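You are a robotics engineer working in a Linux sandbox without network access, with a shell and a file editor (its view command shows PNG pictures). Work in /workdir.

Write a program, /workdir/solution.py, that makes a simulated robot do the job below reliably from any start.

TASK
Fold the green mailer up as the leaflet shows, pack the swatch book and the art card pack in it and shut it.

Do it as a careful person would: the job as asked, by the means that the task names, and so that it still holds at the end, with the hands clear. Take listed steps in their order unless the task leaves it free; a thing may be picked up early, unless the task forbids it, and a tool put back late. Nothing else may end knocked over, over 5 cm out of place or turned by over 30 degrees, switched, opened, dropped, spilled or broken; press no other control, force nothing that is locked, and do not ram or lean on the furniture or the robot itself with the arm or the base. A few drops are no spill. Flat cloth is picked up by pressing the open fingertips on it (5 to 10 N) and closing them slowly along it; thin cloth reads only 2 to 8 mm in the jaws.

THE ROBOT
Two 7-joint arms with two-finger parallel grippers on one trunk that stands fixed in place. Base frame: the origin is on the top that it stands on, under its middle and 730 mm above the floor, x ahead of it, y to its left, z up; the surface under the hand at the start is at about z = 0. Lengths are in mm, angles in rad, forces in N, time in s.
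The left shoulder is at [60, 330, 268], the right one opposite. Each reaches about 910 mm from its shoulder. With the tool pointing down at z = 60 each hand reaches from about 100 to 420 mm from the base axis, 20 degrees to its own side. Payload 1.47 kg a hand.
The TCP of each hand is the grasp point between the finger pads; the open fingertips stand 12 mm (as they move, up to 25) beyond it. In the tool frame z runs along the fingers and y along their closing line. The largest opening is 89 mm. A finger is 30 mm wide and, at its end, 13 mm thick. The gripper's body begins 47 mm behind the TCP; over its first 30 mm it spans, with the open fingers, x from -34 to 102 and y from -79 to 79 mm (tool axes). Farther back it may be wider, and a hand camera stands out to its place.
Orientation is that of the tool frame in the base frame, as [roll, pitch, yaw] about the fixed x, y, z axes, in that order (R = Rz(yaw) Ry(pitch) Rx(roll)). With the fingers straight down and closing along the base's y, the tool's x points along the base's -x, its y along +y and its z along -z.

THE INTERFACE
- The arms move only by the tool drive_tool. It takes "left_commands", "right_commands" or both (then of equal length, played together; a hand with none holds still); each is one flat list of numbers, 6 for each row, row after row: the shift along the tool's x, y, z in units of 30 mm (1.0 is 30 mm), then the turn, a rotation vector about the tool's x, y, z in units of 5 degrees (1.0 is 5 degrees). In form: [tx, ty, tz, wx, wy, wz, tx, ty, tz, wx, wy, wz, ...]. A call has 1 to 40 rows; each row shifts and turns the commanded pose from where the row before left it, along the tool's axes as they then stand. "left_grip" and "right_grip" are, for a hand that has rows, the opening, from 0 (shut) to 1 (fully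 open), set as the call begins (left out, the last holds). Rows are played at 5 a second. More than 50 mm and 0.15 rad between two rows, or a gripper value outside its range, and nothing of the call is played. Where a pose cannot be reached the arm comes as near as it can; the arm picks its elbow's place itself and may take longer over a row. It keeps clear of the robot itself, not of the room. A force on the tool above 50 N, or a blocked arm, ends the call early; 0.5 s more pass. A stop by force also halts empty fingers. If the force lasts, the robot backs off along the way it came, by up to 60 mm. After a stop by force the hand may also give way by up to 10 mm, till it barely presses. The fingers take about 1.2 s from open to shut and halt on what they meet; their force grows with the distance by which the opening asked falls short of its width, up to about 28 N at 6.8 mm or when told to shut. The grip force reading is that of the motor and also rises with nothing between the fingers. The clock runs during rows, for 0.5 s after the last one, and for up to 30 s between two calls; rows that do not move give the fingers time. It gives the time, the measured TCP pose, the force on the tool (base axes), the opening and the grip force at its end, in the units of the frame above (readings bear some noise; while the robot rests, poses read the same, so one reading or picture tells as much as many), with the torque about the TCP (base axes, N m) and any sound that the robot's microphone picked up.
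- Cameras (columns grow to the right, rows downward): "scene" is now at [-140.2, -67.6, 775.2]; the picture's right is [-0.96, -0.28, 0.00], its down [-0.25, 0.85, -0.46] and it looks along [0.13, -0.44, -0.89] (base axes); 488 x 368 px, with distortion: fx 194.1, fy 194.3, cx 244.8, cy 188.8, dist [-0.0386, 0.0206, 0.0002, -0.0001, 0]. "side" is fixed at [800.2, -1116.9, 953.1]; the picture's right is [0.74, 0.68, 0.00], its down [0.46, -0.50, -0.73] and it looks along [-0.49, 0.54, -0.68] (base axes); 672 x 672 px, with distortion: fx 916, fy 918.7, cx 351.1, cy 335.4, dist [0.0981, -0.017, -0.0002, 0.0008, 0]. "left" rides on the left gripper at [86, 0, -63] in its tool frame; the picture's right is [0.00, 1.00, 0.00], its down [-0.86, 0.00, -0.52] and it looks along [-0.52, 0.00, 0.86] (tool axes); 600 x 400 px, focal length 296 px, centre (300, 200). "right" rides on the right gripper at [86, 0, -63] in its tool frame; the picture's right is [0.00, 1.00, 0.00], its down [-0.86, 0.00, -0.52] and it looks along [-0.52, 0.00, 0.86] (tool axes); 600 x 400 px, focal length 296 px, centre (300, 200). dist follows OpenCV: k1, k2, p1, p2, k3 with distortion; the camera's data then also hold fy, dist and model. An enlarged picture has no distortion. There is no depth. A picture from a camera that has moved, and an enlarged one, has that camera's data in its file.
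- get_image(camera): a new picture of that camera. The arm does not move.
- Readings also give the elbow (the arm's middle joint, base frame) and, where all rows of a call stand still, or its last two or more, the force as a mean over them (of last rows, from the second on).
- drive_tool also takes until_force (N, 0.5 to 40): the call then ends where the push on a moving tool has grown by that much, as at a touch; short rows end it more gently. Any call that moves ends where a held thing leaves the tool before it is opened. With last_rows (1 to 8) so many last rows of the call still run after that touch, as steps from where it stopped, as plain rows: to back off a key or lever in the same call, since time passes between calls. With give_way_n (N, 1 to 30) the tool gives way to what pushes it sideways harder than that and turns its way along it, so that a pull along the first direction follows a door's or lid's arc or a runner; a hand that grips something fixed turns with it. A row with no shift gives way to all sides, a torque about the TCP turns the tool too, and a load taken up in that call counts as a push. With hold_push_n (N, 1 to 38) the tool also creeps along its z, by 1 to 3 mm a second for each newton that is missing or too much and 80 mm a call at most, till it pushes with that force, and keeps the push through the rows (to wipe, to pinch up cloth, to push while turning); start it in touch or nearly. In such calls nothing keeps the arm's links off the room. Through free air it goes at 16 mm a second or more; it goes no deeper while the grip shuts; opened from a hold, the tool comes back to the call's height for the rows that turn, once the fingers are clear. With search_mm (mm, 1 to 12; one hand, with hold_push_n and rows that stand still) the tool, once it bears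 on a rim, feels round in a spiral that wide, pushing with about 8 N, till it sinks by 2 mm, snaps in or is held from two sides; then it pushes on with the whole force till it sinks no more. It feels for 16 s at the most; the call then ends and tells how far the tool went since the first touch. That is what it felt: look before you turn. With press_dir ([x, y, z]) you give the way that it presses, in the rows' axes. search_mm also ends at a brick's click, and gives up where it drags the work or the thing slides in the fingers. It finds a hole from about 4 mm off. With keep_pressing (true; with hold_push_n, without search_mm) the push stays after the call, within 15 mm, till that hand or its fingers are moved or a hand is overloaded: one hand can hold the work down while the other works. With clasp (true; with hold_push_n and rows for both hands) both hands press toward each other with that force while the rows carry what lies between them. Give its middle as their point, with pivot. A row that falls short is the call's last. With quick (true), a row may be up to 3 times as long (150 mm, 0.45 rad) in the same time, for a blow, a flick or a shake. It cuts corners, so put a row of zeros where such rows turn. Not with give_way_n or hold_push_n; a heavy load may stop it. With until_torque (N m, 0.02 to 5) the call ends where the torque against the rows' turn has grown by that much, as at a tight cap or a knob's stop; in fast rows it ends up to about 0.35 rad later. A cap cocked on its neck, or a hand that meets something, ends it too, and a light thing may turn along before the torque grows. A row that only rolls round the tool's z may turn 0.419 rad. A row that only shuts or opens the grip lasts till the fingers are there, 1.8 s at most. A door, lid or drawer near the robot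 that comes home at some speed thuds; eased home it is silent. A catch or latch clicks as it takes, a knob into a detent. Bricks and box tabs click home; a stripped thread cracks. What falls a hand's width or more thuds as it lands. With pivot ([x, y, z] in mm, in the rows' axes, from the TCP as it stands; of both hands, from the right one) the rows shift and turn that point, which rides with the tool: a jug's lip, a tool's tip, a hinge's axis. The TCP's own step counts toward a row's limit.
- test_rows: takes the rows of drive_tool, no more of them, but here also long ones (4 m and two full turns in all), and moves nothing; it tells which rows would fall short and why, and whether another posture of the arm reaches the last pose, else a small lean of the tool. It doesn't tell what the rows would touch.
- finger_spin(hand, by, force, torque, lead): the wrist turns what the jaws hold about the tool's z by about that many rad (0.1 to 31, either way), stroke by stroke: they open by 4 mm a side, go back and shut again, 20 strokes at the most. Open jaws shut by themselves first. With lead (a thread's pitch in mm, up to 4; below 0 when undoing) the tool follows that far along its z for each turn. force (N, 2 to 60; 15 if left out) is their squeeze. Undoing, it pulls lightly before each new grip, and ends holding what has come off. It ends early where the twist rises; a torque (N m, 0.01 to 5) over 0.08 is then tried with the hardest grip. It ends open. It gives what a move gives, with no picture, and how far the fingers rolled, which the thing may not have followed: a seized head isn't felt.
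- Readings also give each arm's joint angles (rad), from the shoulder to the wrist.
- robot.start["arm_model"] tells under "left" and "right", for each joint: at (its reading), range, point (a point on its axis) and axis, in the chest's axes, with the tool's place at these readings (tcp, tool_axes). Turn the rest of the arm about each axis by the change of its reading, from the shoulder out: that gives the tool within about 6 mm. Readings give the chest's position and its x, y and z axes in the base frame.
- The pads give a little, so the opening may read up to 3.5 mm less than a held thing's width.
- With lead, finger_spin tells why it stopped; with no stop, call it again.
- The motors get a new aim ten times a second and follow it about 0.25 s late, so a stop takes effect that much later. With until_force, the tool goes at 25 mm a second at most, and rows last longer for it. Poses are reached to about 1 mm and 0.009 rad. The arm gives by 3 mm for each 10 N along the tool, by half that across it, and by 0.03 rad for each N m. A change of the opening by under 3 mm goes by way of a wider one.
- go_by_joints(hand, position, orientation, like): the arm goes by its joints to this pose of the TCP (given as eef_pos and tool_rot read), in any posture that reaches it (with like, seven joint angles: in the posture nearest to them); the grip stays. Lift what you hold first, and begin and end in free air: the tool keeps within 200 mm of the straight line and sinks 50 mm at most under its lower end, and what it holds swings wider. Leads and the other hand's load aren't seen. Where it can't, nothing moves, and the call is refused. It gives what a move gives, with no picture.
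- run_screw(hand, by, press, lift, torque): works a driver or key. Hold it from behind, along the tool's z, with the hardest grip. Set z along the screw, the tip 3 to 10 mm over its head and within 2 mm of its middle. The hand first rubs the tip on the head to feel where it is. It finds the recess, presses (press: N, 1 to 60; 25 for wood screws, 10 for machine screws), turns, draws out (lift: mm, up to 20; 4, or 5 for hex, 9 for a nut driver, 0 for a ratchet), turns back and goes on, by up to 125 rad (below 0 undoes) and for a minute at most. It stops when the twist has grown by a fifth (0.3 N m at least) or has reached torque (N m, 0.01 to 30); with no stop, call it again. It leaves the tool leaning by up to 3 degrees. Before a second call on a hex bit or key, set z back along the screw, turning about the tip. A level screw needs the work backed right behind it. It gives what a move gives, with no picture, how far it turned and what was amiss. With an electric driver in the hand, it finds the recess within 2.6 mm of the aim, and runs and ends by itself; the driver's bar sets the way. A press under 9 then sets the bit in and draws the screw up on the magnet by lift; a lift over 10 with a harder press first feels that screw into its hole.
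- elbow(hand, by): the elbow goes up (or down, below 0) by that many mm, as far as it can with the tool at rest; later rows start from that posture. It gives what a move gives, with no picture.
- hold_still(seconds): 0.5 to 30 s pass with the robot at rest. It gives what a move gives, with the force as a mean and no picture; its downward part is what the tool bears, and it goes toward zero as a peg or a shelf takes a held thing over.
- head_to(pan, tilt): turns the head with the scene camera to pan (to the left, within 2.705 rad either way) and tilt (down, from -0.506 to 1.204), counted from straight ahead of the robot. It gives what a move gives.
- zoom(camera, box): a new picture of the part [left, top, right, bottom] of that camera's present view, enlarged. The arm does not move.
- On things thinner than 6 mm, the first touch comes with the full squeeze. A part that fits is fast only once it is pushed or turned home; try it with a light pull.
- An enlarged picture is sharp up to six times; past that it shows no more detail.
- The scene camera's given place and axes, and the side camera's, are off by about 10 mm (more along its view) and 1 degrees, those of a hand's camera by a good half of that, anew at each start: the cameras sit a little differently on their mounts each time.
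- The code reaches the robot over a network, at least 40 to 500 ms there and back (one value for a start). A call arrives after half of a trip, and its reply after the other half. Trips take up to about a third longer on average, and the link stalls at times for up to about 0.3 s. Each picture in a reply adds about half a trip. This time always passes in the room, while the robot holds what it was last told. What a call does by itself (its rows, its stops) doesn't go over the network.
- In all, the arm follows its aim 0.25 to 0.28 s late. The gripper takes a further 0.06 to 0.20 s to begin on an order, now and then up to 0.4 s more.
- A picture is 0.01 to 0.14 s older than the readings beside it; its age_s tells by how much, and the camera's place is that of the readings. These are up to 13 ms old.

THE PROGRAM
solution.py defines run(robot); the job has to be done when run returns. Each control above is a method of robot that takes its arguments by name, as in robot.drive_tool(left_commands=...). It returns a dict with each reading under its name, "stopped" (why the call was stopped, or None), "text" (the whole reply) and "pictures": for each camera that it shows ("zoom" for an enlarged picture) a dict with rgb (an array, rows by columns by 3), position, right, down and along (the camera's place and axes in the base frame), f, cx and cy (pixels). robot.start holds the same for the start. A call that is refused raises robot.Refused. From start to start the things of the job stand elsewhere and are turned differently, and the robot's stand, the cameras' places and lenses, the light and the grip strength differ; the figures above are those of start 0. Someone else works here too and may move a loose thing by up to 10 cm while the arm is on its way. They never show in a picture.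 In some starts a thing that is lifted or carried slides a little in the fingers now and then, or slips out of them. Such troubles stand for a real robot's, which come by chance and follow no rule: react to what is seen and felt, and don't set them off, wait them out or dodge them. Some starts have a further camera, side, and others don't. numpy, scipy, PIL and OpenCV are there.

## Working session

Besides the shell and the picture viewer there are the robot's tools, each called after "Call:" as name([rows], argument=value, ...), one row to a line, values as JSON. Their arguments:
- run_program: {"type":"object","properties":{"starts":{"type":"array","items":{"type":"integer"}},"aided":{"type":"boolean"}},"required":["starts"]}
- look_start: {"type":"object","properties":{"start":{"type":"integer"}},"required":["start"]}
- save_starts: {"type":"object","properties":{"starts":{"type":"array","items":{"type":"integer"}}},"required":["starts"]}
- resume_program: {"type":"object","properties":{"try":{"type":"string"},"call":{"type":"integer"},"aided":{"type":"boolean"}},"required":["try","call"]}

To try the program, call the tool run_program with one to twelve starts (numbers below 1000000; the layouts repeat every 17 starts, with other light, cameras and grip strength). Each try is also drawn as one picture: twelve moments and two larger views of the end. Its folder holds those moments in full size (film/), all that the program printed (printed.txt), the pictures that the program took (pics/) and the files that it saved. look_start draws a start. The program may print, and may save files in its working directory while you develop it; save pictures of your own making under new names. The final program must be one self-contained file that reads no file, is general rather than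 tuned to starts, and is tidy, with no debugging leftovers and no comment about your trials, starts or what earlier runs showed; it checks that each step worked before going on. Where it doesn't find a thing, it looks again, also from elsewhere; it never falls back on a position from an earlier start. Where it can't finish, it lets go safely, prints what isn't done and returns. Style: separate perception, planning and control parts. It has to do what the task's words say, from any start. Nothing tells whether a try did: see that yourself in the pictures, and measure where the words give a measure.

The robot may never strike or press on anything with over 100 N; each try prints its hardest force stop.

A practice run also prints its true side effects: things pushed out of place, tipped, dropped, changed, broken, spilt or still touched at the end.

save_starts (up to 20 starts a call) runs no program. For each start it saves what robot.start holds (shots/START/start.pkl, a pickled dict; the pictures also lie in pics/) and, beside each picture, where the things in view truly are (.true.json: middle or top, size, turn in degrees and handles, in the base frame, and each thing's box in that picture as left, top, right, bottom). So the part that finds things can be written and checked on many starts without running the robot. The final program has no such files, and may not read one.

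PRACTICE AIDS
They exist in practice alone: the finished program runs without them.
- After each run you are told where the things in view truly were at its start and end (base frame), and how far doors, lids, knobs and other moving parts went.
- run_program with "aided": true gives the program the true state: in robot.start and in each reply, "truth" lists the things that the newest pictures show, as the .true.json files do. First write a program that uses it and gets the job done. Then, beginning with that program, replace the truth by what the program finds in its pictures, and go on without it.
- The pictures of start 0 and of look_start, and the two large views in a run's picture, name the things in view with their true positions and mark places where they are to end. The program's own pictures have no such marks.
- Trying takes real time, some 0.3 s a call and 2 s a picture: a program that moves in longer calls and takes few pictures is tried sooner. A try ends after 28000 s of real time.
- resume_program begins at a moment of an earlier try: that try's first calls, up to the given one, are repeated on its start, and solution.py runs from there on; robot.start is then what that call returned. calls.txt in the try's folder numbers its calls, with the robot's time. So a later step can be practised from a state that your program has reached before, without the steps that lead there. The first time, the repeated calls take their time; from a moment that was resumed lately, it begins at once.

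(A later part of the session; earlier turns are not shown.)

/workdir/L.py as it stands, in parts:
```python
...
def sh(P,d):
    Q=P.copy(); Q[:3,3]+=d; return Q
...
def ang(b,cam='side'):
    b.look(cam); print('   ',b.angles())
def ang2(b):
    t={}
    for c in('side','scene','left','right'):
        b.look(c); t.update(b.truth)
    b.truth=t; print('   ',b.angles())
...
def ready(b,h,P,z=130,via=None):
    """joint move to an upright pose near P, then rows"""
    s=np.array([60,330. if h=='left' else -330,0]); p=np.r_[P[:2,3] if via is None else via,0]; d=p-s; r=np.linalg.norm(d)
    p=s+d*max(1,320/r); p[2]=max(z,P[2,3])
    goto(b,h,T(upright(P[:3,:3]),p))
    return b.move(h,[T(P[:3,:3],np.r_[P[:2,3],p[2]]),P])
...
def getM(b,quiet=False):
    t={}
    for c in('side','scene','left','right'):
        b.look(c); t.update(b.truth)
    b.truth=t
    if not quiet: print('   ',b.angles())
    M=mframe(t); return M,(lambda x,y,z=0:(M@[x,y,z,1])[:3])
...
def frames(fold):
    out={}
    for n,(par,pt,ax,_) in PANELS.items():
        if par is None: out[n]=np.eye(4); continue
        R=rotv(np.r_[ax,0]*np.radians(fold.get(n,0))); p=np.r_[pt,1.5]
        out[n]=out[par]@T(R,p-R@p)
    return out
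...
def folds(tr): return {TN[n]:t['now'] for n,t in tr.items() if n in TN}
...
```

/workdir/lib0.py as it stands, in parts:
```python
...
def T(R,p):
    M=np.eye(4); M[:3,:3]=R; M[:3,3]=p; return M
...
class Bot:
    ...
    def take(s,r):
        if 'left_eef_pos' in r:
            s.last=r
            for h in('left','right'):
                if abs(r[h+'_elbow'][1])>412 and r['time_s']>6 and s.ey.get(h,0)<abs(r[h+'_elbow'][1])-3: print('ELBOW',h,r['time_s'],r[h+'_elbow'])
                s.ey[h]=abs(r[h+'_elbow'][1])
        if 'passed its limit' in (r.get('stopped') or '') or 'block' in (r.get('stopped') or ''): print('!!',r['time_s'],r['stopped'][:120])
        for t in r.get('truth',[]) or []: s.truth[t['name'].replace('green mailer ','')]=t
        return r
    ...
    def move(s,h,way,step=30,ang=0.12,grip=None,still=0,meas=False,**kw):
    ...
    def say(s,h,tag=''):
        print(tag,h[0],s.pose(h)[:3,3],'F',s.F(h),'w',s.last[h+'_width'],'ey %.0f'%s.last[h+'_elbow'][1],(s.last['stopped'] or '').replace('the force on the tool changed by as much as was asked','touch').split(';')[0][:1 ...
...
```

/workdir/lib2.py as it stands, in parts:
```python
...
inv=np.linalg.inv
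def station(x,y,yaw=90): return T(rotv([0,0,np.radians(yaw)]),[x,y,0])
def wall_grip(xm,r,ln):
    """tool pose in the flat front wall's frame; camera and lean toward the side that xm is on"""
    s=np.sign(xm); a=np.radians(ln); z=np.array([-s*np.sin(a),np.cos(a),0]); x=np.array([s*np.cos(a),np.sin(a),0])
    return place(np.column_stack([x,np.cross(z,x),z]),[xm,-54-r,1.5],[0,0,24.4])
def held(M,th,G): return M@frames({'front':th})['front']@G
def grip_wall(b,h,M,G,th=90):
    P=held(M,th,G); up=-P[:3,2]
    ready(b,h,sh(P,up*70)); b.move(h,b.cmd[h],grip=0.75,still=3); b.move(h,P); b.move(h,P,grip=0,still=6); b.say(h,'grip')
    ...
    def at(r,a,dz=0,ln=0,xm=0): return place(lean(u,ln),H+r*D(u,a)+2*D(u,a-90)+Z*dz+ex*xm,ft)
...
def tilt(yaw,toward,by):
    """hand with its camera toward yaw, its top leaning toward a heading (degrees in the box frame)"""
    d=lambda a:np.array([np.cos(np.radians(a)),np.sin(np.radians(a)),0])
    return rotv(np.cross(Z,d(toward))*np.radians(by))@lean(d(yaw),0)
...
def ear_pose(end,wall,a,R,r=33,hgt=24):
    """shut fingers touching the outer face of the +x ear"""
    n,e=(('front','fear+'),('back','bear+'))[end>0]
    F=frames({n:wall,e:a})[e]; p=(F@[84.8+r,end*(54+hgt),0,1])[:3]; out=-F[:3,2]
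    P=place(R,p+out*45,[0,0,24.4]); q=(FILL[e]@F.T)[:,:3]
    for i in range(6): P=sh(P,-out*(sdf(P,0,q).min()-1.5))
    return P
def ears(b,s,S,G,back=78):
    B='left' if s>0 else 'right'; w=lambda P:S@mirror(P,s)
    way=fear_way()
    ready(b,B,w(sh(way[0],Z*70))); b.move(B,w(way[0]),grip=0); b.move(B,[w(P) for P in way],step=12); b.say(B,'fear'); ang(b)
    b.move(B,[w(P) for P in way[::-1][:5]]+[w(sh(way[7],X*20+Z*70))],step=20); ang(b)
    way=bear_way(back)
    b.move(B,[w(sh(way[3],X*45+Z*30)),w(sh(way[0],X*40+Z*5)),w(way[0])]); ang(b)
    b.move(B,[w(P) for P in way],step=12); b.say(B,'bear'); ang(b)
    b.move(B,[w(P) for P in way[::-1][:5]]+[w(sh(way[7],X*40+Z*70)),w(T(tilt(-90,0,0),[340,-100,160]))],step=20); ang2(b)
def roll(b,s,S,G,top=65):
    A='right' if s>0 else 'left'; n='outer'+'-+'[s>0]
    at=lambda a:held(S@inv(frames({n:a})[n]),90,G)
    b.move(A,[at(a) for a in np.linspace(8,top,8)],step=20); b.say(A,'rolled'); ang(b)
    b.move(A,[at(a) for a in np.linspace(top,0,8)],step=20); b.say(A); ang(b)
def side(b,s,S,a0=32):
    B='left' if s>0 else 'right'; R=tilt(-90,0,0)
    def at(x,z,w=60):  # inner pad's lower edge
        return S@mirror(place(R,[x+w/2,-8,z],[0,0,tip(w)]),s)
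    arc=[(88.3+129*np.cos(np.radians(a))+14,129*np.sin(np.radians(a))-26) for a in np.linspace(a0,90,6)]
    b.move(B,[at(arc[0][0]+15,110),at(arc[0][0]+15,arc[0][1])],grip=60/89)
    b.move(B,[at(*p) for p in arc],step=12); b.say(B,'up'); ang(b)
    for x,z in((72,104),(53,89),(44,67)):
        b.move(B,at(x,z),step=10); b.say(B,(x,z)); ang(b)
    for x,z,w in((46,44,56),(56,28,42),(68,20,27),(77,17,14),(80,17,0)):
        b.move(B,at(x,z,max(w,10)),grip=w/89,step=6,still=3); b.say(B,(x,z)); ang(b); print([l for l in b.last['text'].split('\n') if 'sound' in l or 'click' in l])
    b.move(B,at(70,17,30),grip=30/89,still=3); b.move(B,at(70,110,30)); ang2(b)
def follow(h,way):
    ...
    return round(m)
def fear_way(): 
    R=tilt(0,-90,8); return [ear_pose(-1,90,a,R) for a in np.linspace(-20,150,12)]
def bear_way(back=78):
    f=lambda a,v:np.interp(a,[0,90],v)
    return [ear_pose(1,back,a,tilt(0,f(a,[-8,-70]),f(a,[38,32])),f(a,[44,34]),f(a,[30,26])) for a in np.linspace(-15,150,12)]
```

```bash
cd /workdir; cut -c1-170 runs/034_start6/printed.txt | head -34; ls runs/034_start6/pics/*side.png | xargs -n1 basename | tr '\n' ' '; awk '{printf "%s:%s:%s ", $1,$2,substr($4,1,2)}' runs/034_start6/calls.txt | cut -c 700-
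```

```text
     ?lid,tuck,wing+,wing- M=[265.0, -9.0, 2.0] 92.0 tilt 0
hold l [228.2  10.3  30.7] F [-2.1  1.6 31.3] w 0.1 ey 277 
table r [402.2 -24.8  20.6] F [0.6 0.1 0.5] w 0.1 ey -236 
edge r [396.  -25.6  23. ] F [1.8 0.3 1.1] w 0.1 ey -235 stopped in row 7 (right hand): touch
pre r [395.7 -26.1  22.1] F [13.4 -1.   0.4] w 0.1 ey -236 
    front=55 ?lid,tuck,wing+,wing- M=[264.0, -9.0, 2.0] 92.0 tilt 0
grip r [320.7 -64.4  54.1] F [-3.  -0.8 11.1] w 18.3 ey -297 
hold l [183.6 -57.8  29.4] F [ 1.6  2.  17.8] w 0.1 ey 231 
swung r [ 264.8 -175.6  163.7] F [ 5.8 -9.8  4. ] w 3.3 ey -396 
    front=17 back=65 ?tuck,bear-,wing-,inner- M=[233.0, -114.0, 51.0] 90.0 tilt 65
ELBOW left 83.5 [9.0, 441.0, 538.7]
    front=50 back=19 ?lid,tuck,wing+,wing- M=[288.0, -111.0, 8.0] 90.0 tilt 7
ELBOW left 95.9 [3.8, 441.8, 540.0]
hold r [ 300.8 -303.6   26.8] F [-2.  -0.3 24.2] w 0.1 ey -332 
behind l [  -9.7 -118.5   52.1] F [-0.3 -0.3 -0.6] w 0.1 ey 199 
top l [ 252.3 -120.9   54.3] F [-7.5  6.2 11.8] w 0.1 ey 223 
    front=50 back=140 bear+=-4 bear-=-4 ?tuck,fear+,top+,inner+ M=[290.0, -111.0, 2.0] 89.0 tilt 0
ELBOW left 128.1 [-1.7, 437.5, 539.9]
    front=50 back=68 ?tuck,bear+,fear+,outer+ M=[292.0, -111.0, 2.0] 89.0 tilt 0
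    front=50 back=68 ?lid,tuck,bear+,fear+ M=[292.0, -111.0, 2.0] 89.0 tilt 0
top l [ 329.5 -136.    55. ] F [4.6 2.5 6.4] w 0.1 ey 178 
-----
    front=70 back=68 ?bear+,fear+,wing+,outer+ M=[291.0, -111.0, 2.0] 89.0 tilt 0
grip r [ 344.8 -172.2   51.1] F [ 0.4 -1.6  3.2] w 2.6 ey -334 
fear l [288.9 -45.9  48.7] F [-1.7 24.9  6.6] w 0.1 ey 226 
    front=90 back=63 fear+=120 ?lid,tuck,wing-,inner- M=[268.0, -132.0, 2.0] 87.0 tilt 0
    front=90 back=62 fear+=64 ?lid,tuck,wing-,inner- M=[266.0, -127.0, 2.0] 88.0 tilt 0
    front=90 back=62 fear+=64 ?lid,tuck,wing-,inner- M=[266.0, -127.0, 2.0] 88.0 tilt 0
bear l [248.7 -56.5  55.5] F [-0.2  2.1  1. ] w 0.1 ey 221 
    front=90 back=65 bear+=139 fear+=120 ?tuck,bear-,wing-,inner- M=[266.0, -127.0, 2.0] 88.0 tilt 0
    front=90 back=63 bear+=73 fear+=67 ?tuck,wing+,top+,inner+ M=[266.0, -127.0, 2.0] 88.0 tilt 0
SHORT right hand out of reach, approached as far as the arm can: row 16 (row 16: the arm would meet the other arm; short by 6.0 mm and 0.035 rad)
rolled r [321.2 -64.4 157.3] F [-0.3 -0.2  0.8] w 3.2 ey -217 
    front=88 back=62 bear+=72 fear+=86 outer+=56 ?tuck,wing+,top+,inner+ M=[267.0, -78.0, 82.0] 88.0 tilt 60
000_side.png 002_side.png 031_side.png 055_side.png 062_side.png 081_side.png 084_side.png 085_side.png 098_side.png 114_side.png 116_side.png 119_side.png 121_side.png 124_side.png 129_side.png 131_side.png 135_side.png 137_side.png 139_side.png 141_side.png 144_side.png 146_side.png 148_side.png 150_side.png 152_side.png 156_side.png 9.1:dr 66:119.3:ge 67:128.1:dr 68:128.3:ge 69:128.7:ge 70:129.1:ge 71:129.4:ge 72:129.7:ge 73:134.7:go 74:136.4:dr 75:140.0:dr 76:142.2:dr 77:143.1:dr 78:145.4:go 79:147.0:dr 80:147.3:ge 81:147.7:ge 82:148.0:ge 83:148.3:ge 84:150.0:go 85:151.6:dr 86:154.2:dr 87:155.5:dr 88:158.9:dr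 89:160.3:dr 90:163.1:go 91:165.2:dr 92:166.6:dr 93:170.3:dr 94:170.6:ge 95:173.2:dr 96:173.5:ge 97:176.5:dr 98:176.8:ge 99:181.7:dr 100:181.9:ge 101:187.6:dr 102:187.8:ge 103:188.2:ge 104:188.5:ge 105:188.9:ge 106:193.0:dr 107:193.2:ge 108:197.1:dr 109:197.3:ge 110:199.8:dr 111:204.1:dr 112:204.3:ge 113:206.1:dr 114:206.3:ge 115:207.9:dr 116:208.2:ge 117:209.7:dr 118:209.9:ge 119:212.2:dr 120:212.4:ge 121:214.5:dr 122:214.7:ge 123:216.6:dr 124:216.8:ge 125:218.4:dr 126:218.7:ge 127:220.4:dr 128:220.6:ge 129:222.9:dr 130:224.6:dr 131:224.8:ge 132:225.3:ge 133:225.6:ge 134:226.0:ge 
```

```bash
cd /workdir
python3 - <<'E'
from PIL import Image
ims=[Image.open(f'runs/034_start6/pics/{n}_side.png').crop((200,200,560,560)).resize((600,600),Image.LANCZOS) for n in(114,121,129)]
o=Image.new('RGB',(1800,600))
for i,m in enumerate(ims): o.paste(m,(600*i,0))
o.save('v/m.png')
E
```

```text
(no output)
```

View /workdir/v/m.png

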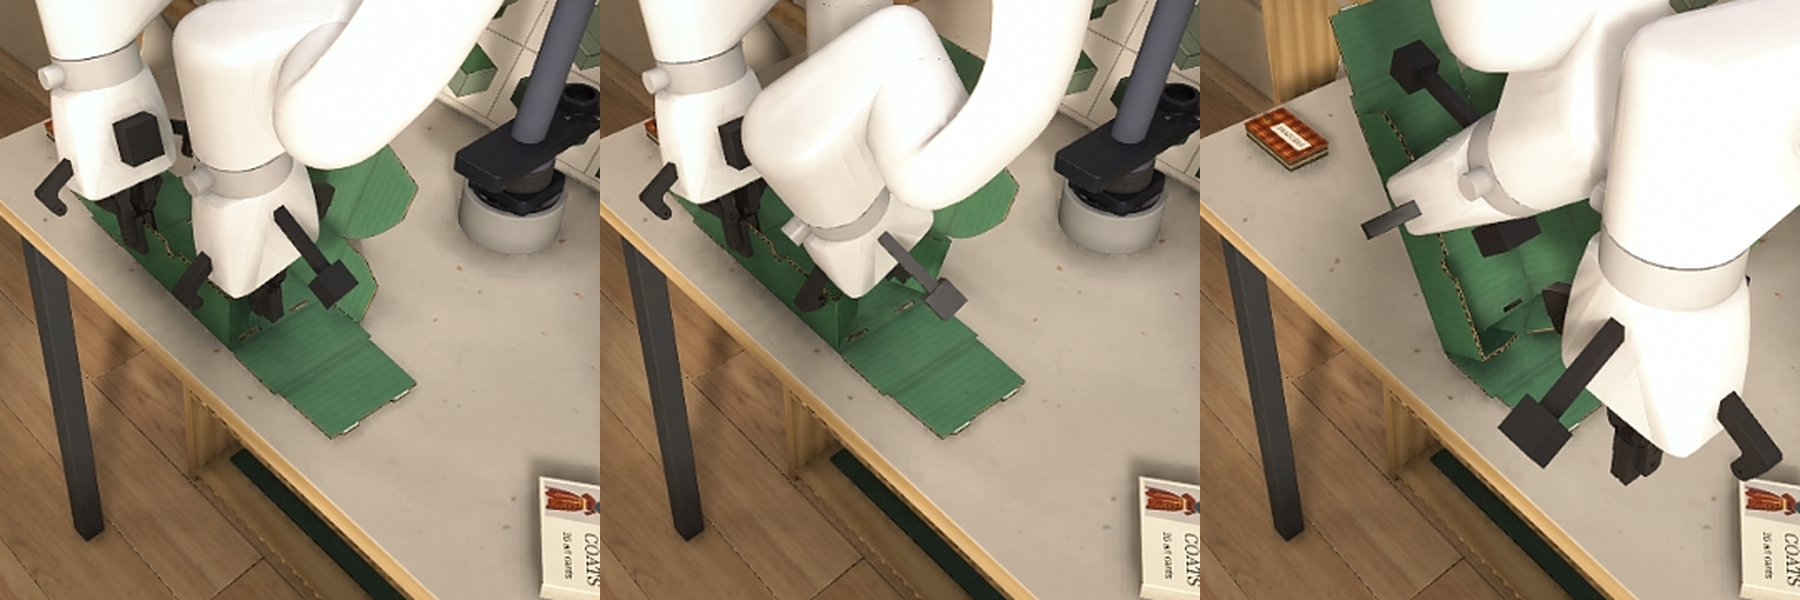

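```bash
cd /workdir; python3 - <<'E'
s=open('lib2.py').read()
i=s.index("def fear_way(");j=s.index("def bear_way(")
s=s[:i]+'''def fear_way(wall=90): 
    R=tilt(0,-90,8); return [ear_pose(-1,wall,a,R) for a in np.linspace(-15,150,12)]
'''+s[j:]
s=s.replace('''    way=fear_way()
    ready(b,B,w(sh(way[0],Z*70))); b.move(B,w(way[0]),grip=0); b.move(B,[w(P) for P in way],step=12); b.say(B,'fear'); ang(b)
''','''    A='right' if s>0 else 'left'; way=fear_way(80); b.move(A,held(S,80,G))
    ready(b,B,w(sh(way[0],Z*70))); b.move(B,w(way[0]),grip=0); b.move(B,[w(P) for P in way[:-3]],step=12)
    for P in way[-3:]:
        b.move(B,w(P),step=12); b.say(B,'fear'); b.say(A); ang(b)
''').replace("w(way[0])]); ang(b)\n    b.move(B,[w(P) for P in way],step=12); b.say(B,'bear')","w(way[0])])\n    b.move(B,[w(P) for P in way],step=12); b.say(B,'bear')")
s=s.replace("w(T(tilt(-90,0,0),[340,-100,160]))],step=20); ang2(b)","w(T(tilt(-90,0,0),[400,-130,130]))],step=20); ang(b)")
s=s.replace("at=lambda a:held(S@inv(frames({n:a})[n]),90,G)","at=lambda a:held(S@inv(frames({n:a})[n]),85,G)")
s=s.replace("    b.move(A,[at(a) for a in np.linspace(top,0,8)],step=20); b.say(A); ang(b)","    b.move(A,[at(a) for a in np.linspace(top,20,6)],step=20); ang(b); b.move(A,[at(10),at(0),held(S,90,G)]); b.say(A); ang(b)")
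s=s.replace("arc=[(88.3+129*np.cos(np.radians(a))+14,129*np.sin(np.radians(a))-26) for a in np.linspace(a0,90,6)]","a0=folds(b.truth)['outer'+'-+'[s>0]]; arc=[(88.3+129*np.cos(np.radians(a))+7,max(6,129*np.sin(np.radians(a))-22)) for a in np.linspace(a0,90,8)]")
s=s.replace("[at(arc[0][0]+15,110),at(arc[0][0]+15,arc[0][1])]","[at(arc[0][0]+18,90),at(arc[0][0]+18,arc[0][1])]")
s=s.replace("; print([l for l in b.last['text'].split('\\n') if 'sound' in l or 'click' in l])","")
open('lib2.py','w').write(s)
s=open('lib0.py').read()
s=s.replace("        for t in r.get('truth',[])","        for l in r.get('text','').split('\\n'):\n            if 'sound' in l or 'click' in l or 'heard' in l: print('SOUND',l[:150])\n        for t in r.get('truth',[])")
open('lib0.py','w').write(s)
E
cat > exp.py <<'E'
def run(robot):
    b=Bot(robot)
    M,W=getM(b); G=wall_grip(-55,24,15); S=station(265,-125,88)
    grip_wall(b,'right',M,G); b.move('right',held(S,90,G),step=15)
    ears(b,1,S,G,64)
    roll(b,1,S,G)
    side(b,1,S)
E
sh mk; python3 -c "import L"
```

```text
(no output)
```

Call:
resume_program(try="034_start6", call=79, aided=true)

```text
start 6: the program ran to its end; ended at 232 s after 59 calls; force stops 0; side effects: mailer front is still touched; picture: runs/035_start6/film.png
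truly, at the start (base frame, mm): green mailer middle [265.0, -9.0, 2.0], turned 92.0 degrees; swatch book middle [246.0, -392.0, 9.0], turned 88.0 degrees; green mailer inside top [261.0, -9.0, 3.0], turned 92.0 degrees; art card pack middle [262.0, 266.0, 9.0], turned 38.0 degrees; green mailer right front ear middle [344.0, 104.0, 2.0], turned to -0.0 degrees (shut 90.0, open 0.0); green mailer front wall middle [349.0, -5.0, 2.0], turned to -0.0 degrees (shut 90.0, open 0.0); green mailer right outer wall middle [260.0, 110.0, 2.0], turned to -0.0 degrees (shut 90.0, open 0.0); green mailer right wall top middle [259.0, 144.0, 2.0], turned to 0.0 degrees (shut 90.0, open 0.0); green mailer right inner wall middle [257.0, 177.0, 2.0], turned to 0.0 degrees (shut 90.0, open 0.0); green mailer left front ear middle [353.0, -114.0, 2.0], turned to -0.0 degrees (shut 90.0, open 0.0); green mailer left inner wall middle [273.0, -195.0, 2.0], turned to 0.0 degrees (shut 90.0, open 0.0); green mailer right back ear middle [178.0, 96.0, 2.0], turned to 0.0 degrees (shut 90.0, open 0.0); green mailer left wall top middle [272.0, -161.0, 2.0], turned to 0.0 degrees (shut 90.0, open 0.0); green mailer back wall middle [181.0, -12.0, 2.0], turned to -0.0 degrees (shut 90.0, open 0.0); green mailer left outer wall middle [271.0, -128.0, 2.0], turned to -0.0 degrees (shut 90.0, open 0.0); green mailer left back ear middle [187.0, -121.0, 2.0], turned to 0.0 degrees (shut 90.0, open 0.0)
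truly, at the end (base frame, mm): green mailer middle [264.0, -128.0, 2.0], turned 88.0 degrees; swatch book middle [246.0, -393.0, 9.0], turned 88.0 degrees; green mailer inside top [260.0, -128.0, 3.0], turned 88.0 degrees; art card pack middle [262.0, 266.0, 9.0], turned 38.0 degrees; green mailer left front ear middle [315.0, -239.0, 31.0], turned to -1.0 degrees (shut 90.0, open 0.0); green mailer front wall middle [319.0, -130.0, 32.0], turned to 89.7 degrees (shut 90.0, open 0.0); green mailer right inner wall middle [268.0, -26.0, 72.0], turned to 65.7 degrees (shut 90.0, open 0.0); green mailer right wall top middle [269.0, -1.0, 52.0], turned to 31.2 degrees (shut 90.0, open 0.0); green mailer left outer wall middle [261.0, -247.0, 2.0], turned to 0.5 degrees (shut 90.0, open 0.0); green mailer right front ear middle [298.0, -43.0, 31.0], turned to 86.2 degrees (shut 90.0, open 0.0); green mailer right outer wall middle [268.0, -20.0, 25.0], turned to 50.5 degrees (shut 90.0, open 0.0); green mailer right back ear middle [220.0, -36.0, 38.0], turned to 75.6 degrees (shut 90.0, open 0.0); green mailer left wall top middle [259.0, -281.0, 2.0], turned to -0.3 degrees (shut 90.0, open 0.0); green mailer right lid wing middle [161.0, -25.0, 102.0], turned to 0.5 degrees (shut 90.0, open 0.0); green mailer left back ear middle [193.0, -235.0, 27.0], turned to -0.8 degrees (shut 90.0, open 0.0); green mailer back wall middle [196.0, -126.0, 29.0], turned to 62.1 degrees (shut 90.0, open 0.0)
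truly, parts that move: green mailer right front ear turns from 90 (shut) to 0 (open) degrees: -0 at the start, -1.8 to 143.8 on the way, 86.2 at the end; green mailer front wall turns from 90 (shut) to 0 (open) degrees: -0 at the start, -0 to 137.4 on the way, 89.7 at the end; green mailer right outer wall turns from 90 (shut) to 0 (open) degrees: -0 at the start, -0 to 90.4 on the way, 50.5 at the end; green mailer right wall top turns from 90 (shut) to 0 (open) degrees: 0 at the start, 0 to 61.9 on the way, 31.2 at the end; green mailer right inner wall turns from 90 (shut) to 0 (open) degrees: 0 at the start, 0 to 113.5 on the way, 65.7 at the end; green mailer left front ear turns from 90 (shut) to 0 (open) degrees: -0 at the start, -1.8 to -0 on the way, -1 at the end; green mailer left inner wall turns from 90 (shut) to 0 (open) degrees: 0 at the start, 0 to 0.6 on the way, 0.3 at the end; green mailer right back ear turns from 90 (shut) to 0 (open) degrees: 0 at the start, -5.9 to 144.9 on the way, 75.6 at the end
-0.2] w 0.1 ey 221 
    front=80 back=62 bear+=144 fear+=75 ?tuck,bear-,wing-,inner- M=[266.0, -128.0, 2.0] 88.0 tilt 0
    front=80 back=59 bear+=76 fear+=75 ?tuck,wing+,top+,inner+ M=[266.0, -127.0, 2.0] 88.0 tilt 0
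rolled r [325.2 -58.2 157.9] F [-0.5 -0.1  1.8] w 2.9 ey -194 
    front=85 back=59 bear+=75 fear+=85 outer+=62 top+=2 ?lid,tuck,wing+,inner+ M=[266.0, -76.0, 84.0] 88.0 tilt 64
    front=84 back=60 bear+=75 fear+=75 outer+=29 ?tuck,wing+,top+,inner+ M=[265.0, -122.0, 31.0] 88.0 tilt 20
 r [ 317.3 -188.9   50.9] F [-0.2 -0.3  4.7] w 3.3 ey -359 
    front=90 back=60 bear+=75 fear+=74 outer+=12 ?tuck,wing+,top+,inner+ M=[265.0, -128.0, 2.0] 88.0 tilt 0
up l [275.5  -0.5 128.7] F [0.7 0.8 0.4] w 60.0 ey 307 
    front=90 back=60 bear+=86 fear+=89 outer+=84 top+=12 inner+=6 ?lid,tuck,wing-,inner- M=[265.0, -128.0, 2.0] 88.0 tilt 0
(72, 104) l [276.8 -23.3 125.5] F [-0.5  2.5 -0.1] w 60.0 ey 292 
    front=90 back=60 bear+=91 fear+=90 outer+=90 top+=19 inner+=11 ?lid,tuck,wing-,inner- M=[265.0, -128.0, 2.0] 88.0 tilt 0
(53, 89) l [275.1 -42.6 110.6] F [1.3 1.4 1.3] w 60.5 ey 273 
    front=90 back=60 bear+=93 fear+=90 outer+=90 top+=43 inner+=13 ?lid,tuck,wing-,inner- M=[264.0, -128.0, 2.0] 88.0 tilt 0
(44, 67) l [275.6 -52.4  88.6] F [-2.1  1.2  2.3] w 60.5 ey 258 
    front=90 back=60 bear+=96 fear+=90 outer+=90 top+=62 inner+=25 ?lid,tuck,wing-,inner- M=[265.0, -128.0, 2.0] 88.0 tilt 0
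(46, 44) l [276.3 -52.5  67.4] F [ 0.  -0.3  4.1] w 56.9 ey 247 
    front=90 back=61 bear+=88 fear+=89 outer+=87 top+=56 inner+=69 ?lid,tuck,wing-,inner- M=[265.0, -128.0, 2.0] 88.0 tilt 0
(56, 28) l [277.  -51.1  54.4] F [-0.1 -1.3  3.9] w 42.9 ey 241 
    front=90 back=61 bear+=90 fear+=89 outer+=89 top+=48 inner+=95 ?lid,tuck,wing-,inner- M=[265.0, -128.0, 2.0] 88.0 tilt 0
(68, 20) l [277.1 -51.1  51.8] F [ 0.4 -7.3  8.6] w 29.8 ey 238 
    front=90 back=61 bear+=90 fear+=89 outer+=89 top+=42 inner+=109 ?lid,tuck,wing-,inner- M=[265.0, -126.0, 2.0] 88.0 tilt 0
(77, 17) l [277.3 -50.4  51.4] F [-2.6 -8.2 12.1] w 28.4 ey 238 
    front=90 back=61 bear+=90 fear+=90 outer+=90 top+=40 inner+=112 ?lid,tuck,wing-,inner- M=[265.0, -126.0, 2.0] 88.0 tilt 0
(80, 17) l [277.3 -49.9  50.9] F [-1.8 -8.2 13.6] w 27.4 ey 238 
    front=90 back=62 bear+=90 fear+=90 outer+=90 top+=41 inner+=114 ?lid,tuck,wing-,inner- M=[265.0, -126.0, 2.0] 88.0 tilt 0
    front=90 back=62 bear+=76 fear+=86 outer+=50 top+=31 inner+=66 ?lid,tuck,wing-,inner- M=[264.0, -128.0, 2.0] 88.0 tilt 0
```

```bash
cd /workdir && cat mk && wc -l *.py && cat lib0.py
```

```text
cat lib0.py lib1.py model.py lib2.py exp.py > solution.py; cat lib0.py lib1.py model.py lib2.py > L.py
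  378 L.py
   25 dev.py
    7 exp.py
  124 lib0.py
   86 lib1.py
  119 lib2.py
   49 model.py
   13 mont.py
   19 s1.py
  385 solution.py
    7 t1.py
   12 t2.py
   10 tab.py
 1234 total
import numpy as np
from scipy.spatial.transform import Rotation as Rot
np.set_printoptions(precision=1,suppress=True,linewidth=200)
def unit(v):
    v=np.asarray(v,float); return v/np.linalg.norm(v)
def T(R,p):
    M=np.eye(4); M[:3,:3]=R; M[:3,3]=p; return M
def rotv(v): return Rot.from_rotvec(v).as_matrix()
def axes(z,y):
    z=unit(z); y=unit(np.asarray(y,float)-z*np.dot(y,z)); return np.column_stack([np.cross(y,z),y,z])
class Bot:
    def __init__(s,robot):
        s.r=robot; s.ey={}; s.last=robot.start; s.cmd={h:s.pose(h) for h in('left','right')}; s.truth={}; s.take(robot.start)
    def take(s,r):
        if 'left_eef_pos' in r:
            s.last=r
            for h in('left','right'):
                if abs(r[h+'_elbow'][1])>412 and r['time_s']>6 and s.ey.get(h,0)<abs(r[h+'_elbow'][1])-3: print('ELBOW',h,r['time_s'],r[h+'_elbow'])
                s.ey[h]=abs(r[h+'_elbow'][1])
        if 'passed its limit' in (r.get('stopped') or '') or 'block' in (r.get('stopped') or ''): print('!!',r['time_s'],r['stopped'][:120])
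        for l in r.get('text','').split('\n'):
            if 'sound' in l or 'click' in l or 'heard' in l: print('SOUND',l[:150])
        for t in r.get('truth',[]) or []: s.truth[t['name'].replace('green mailer ','')]=t
        return r
    def pose(s,h): return T(Rot.from_euler('xyz',s.last[h+'_tool_rot']).as_matrix(),s.last[h+'_eef_pos'])
    def F(s,h): return np.array(s.last[h+'_ft_force'])
    def rows(s,A,way,step,ang):
        out=[]
        for B in way:
            w=Rot.from_matrix(A[:3,:3].T@B[:3,:3]).as_rotvec(); d=B[:3,3]-A[:3,3]
            n=max(1,int(np.ceil(max(np.linalg.norm(d)/step,np.linalg.norm(w)/ang)-1e-6)))
            R=A[:3,:3]
            for i in range(n):
                out.append(np.r_[R.T@d/n/30,np.degrees(w)/n/5]); R=R@rotv(w/n)
            A=B
        return out
    def move(s,h,way,step=30,ang=0.12,grip=None,still=0,meas=False,**kw):
        if isinstance(way,np.ndarray): way=[way]
        rows=s.rows(s.pose(h) if meas else s.cmd[h],way,step,ang)+[np.zeros(6)]*still
        for i in range(0,len(rows),40):
            a={h+'_commands':[float(x) for x in np.concatenate(rows[i:i+40])]}
            if grip is not None: a[h+'_grip']=grip
            r=s.take(s.r.drive_tool(**a,**kw))
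            if r['stopped']: break
        if 'short' in r['text']: print('SHORT',[l for l in r['text'].split('\n') if 'short' in l][0][:200])
        s.cmd[h]=way[-1].copy() if not r['stopped'] and 'hold_push_n' not in kw else s.pose(h)
        return r
    def jump(s,h,P,like=None):
        kw={} if like is None else {'like':like}
        r=s.take(s.r.go_by_joints(hand=h,position=P[:3,3].tolist(),orientation=Rot.from_matrix(P[:3,:3]).as_euler('xyz').tolist(),**kw)); s.cmd[h]=P.copy(); return r
    def look(s,c='side'):
        s.truth={}; r=s.take(s.r.get_image(camera=c)); return r
    def angles(s):
        return ' '.join(f"{''.join(w[0] for w in n.split())}={t['now']:.0f}" for n,t in sorted(s.truth.items()) if 'now' in t)+(' M=%s %s tilt %s'%(s.truth['green mailer']['centre'],s.truth['green mailer']['yaw'],s.truth['green mailer']['tilt']) if 'green mailer' in s.truth else '')
    def say(s,h,tag=''):
        print(tag,h[0],s.pose(h)[:3,3],'F',s.F(h),'w',s.last[h+'_width'],'ey %.0f'%s.last[h+'_elbow'][1],(s.last['stopped'] or '').replace('the force on the tool changed by as much as was asked','touch').split(';')[0][:150])
def frame(t):
    return T(rotv([0,0,np.radians(t['yaw'])]),[t['centre'][0],t['centre'][1],0])
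Z=np.array([0,0,1.])
def tip(w): return 12.2+np.sqrt(55**2-(w/2-8.985)**2)-42.04
PTS=np.array([[0,0,0],[0,0,0],[0,0,293],[52.5,0,293],[-25,0,635.5],[-25,0,635.5],[-101,0,732.5]])
LO=np.array([-3.054,-2.024,-3.054,-0.052,-3.054,-1.658,-3.054]);HI=np.array([3.054,2.059,3.054,3.159,3.054,3.106,3.054])
def fk(h,q):
    sg=1 if h=='right' else -1
    R=np.eye(3); p=np.array([60,-330.*sg,268]); prev=np.zeros(3); ax=[];pt=[]
    for i in range(7):
        p=p+R@(PTS[i]-prev); prev=PTS[i]; c,s=np.cos(q[i]),np.sin(q[i])
        if i%2: a=R[:,1]; R=R@np.array([[c,0,s],[0,1,0],[-s,0,c]])
        else: a=R[:,2]*sg; s*=sg; R=R@np.array([[c,-s,0],[s,c,0],[0,0,1]])
        ax.append(a);pt.append(p)
    return T(R@np.diag([-1,-1,1]),p+R@[0,0,149.8]),np.array(ax),np.array(pt)
def pcost(q,ax,pt):
    ey=abs(pt[3,1])-390; g=np.zeros(7)
    c=0.5*q[2]**2+0.6*q[4]**2+12*max(q[3]-2.6,0)**2+4*max(abs(q[6])-2.6,0)**2+(max(ey,0)/40)**2
    g[2]=q[2]; g[4]=1.2*q[4]; g[3]=24*max(q[3]-2.6,0); g[6]=8*max(abs(q[6])-2.6,0)*np.sign(q[6])
    if ey>0: g[:3]+=2*ey/1600*np.sign(pt[3,1])*np.cross(ax[:3],pt[3]-pt[:3])[:,1]
    return c,g
def ik(h,P,q,it=60):
    q=np.array(q,float)
    for k in range(it):
        X,ax,pt=fk(h,q)
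        e=np.r_[(P[:3,3]-X[:3,3])/300,Rot.from_matrix(P[:3,:3]@X[:3,:3].T).as_rotvec()]
        J=np.vstack([np.cross(ax,X[:3,3]-pt).T/300,ax.T])
        Ji=J.T@np.linalg.inv(J@J.T+1e-4*np.eye(6))
        c,g=pcost(q,ax,pt)
        n=(np.eye(7)-Ji@J)@g*0.1*(k<it-6); n*=min(1,0.08/(np.abs(n).max()+1e-9))
        d=Ji@e-n
        q=np.clip(q+d*min(1,0.4/(np.abs(d).max()+1e-9)),LO+0.03,HI-0.03)
    return q,np.linalg.norm(e),c
def seed(h,P):
    sg=1 if h=='right' else -1
    a=np.arctan2(P[1,3]+330*sg,P[0,3]-60); best=None
    for q7 in(-2.5,-1,1,2.5):
        q,e,c=ik(h,P,[a*sg,0,0,2,0,1.1,q7])
        c+=e*300
        if best is None or c<best[0]: best=(c,q,e)
    return best[1],best[2]
def goto(b,h,P):
    q,e=seed(h,P); r=b.jump(h,P,like=q.tolist()); 
    if r['stopped'] or e>0.01: print('goto',h,e,r['stopped'])
    return r
def hinge_pose(H,u,beta,w,feat,uz,flip=1):
    """hand leaning outward by beta; feat = offset along outer dir of the reference tip point"""
    b=np.radians(beta); zt=-Z*np.cos(b)-u*np.sin(b); n=u*np.cos(b)-Z*np.sin(b)
    p=H+u*uz[0]+Z*uz[1]
    return T(axes(zt,n*flip),p-tip(w)*zt-feat*n)
LOCAL={'front wall':(0,-54),'back wall':(0,54),'left outer wall':(-88.3,0),'right outer wall':(88.3,0)}
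def mframe(tr):
    m=tr['green mailer']; c=np.array(m['centre'][:2]); a0=np.radians(m['yaw'])
    A=[(0,0)];B=[c]
    for n,l in LOCAL.items():
        if n in tr: A.append(l);B.append(tr[n]['pivot'][:2])
    for s,n in((-1,'left'),(1,'right')):
        if all(abs(tr.get(n+k,{'now':9})['now'])<3 for k in(' outer wall',' wall top',' inner wall')):
            A+=[(s*186.05,0),(s*156.1,0),(s*149.3,0)];B+=[tr[n+' inner wall']['centre'][:2],tr[n+' inner wall']['pivot'][:2],tr[n+' wall top']['pivot'][:2]]
    A=np.array(A,float);B=np.array(B,float); a,bb=A-A.mean(0),B-B.mean(0)
    k=2500
    th=np.arctan2((a[:,0]*bb[:,1]-a[:,1]*bb[:,0]).sum()+k*np.sin(a0),(a*bb).sum()+k*np.cos(a0)); R=rotv([0,0,th])
    return T(R,np.r_[B.mean(0)-R[:2,:2]@A.mean(0),0])
def on_panel(H,u,alpha,r,w,flip=1,lean=0):
    """hand in the panel's plane at fold angle alpha, fingertips at radius r"""
    a=np.radians(alpha); d=u*np.cos(a)+Z*np.sin(a); n=u*np.sin(a)-Z*np.cos(a)
    zt=rotv(n*np.radians(lean))@-d
    return T(axes(zt,n*flip),H+1.5*Z+d*r-tip(w)*zt)
```

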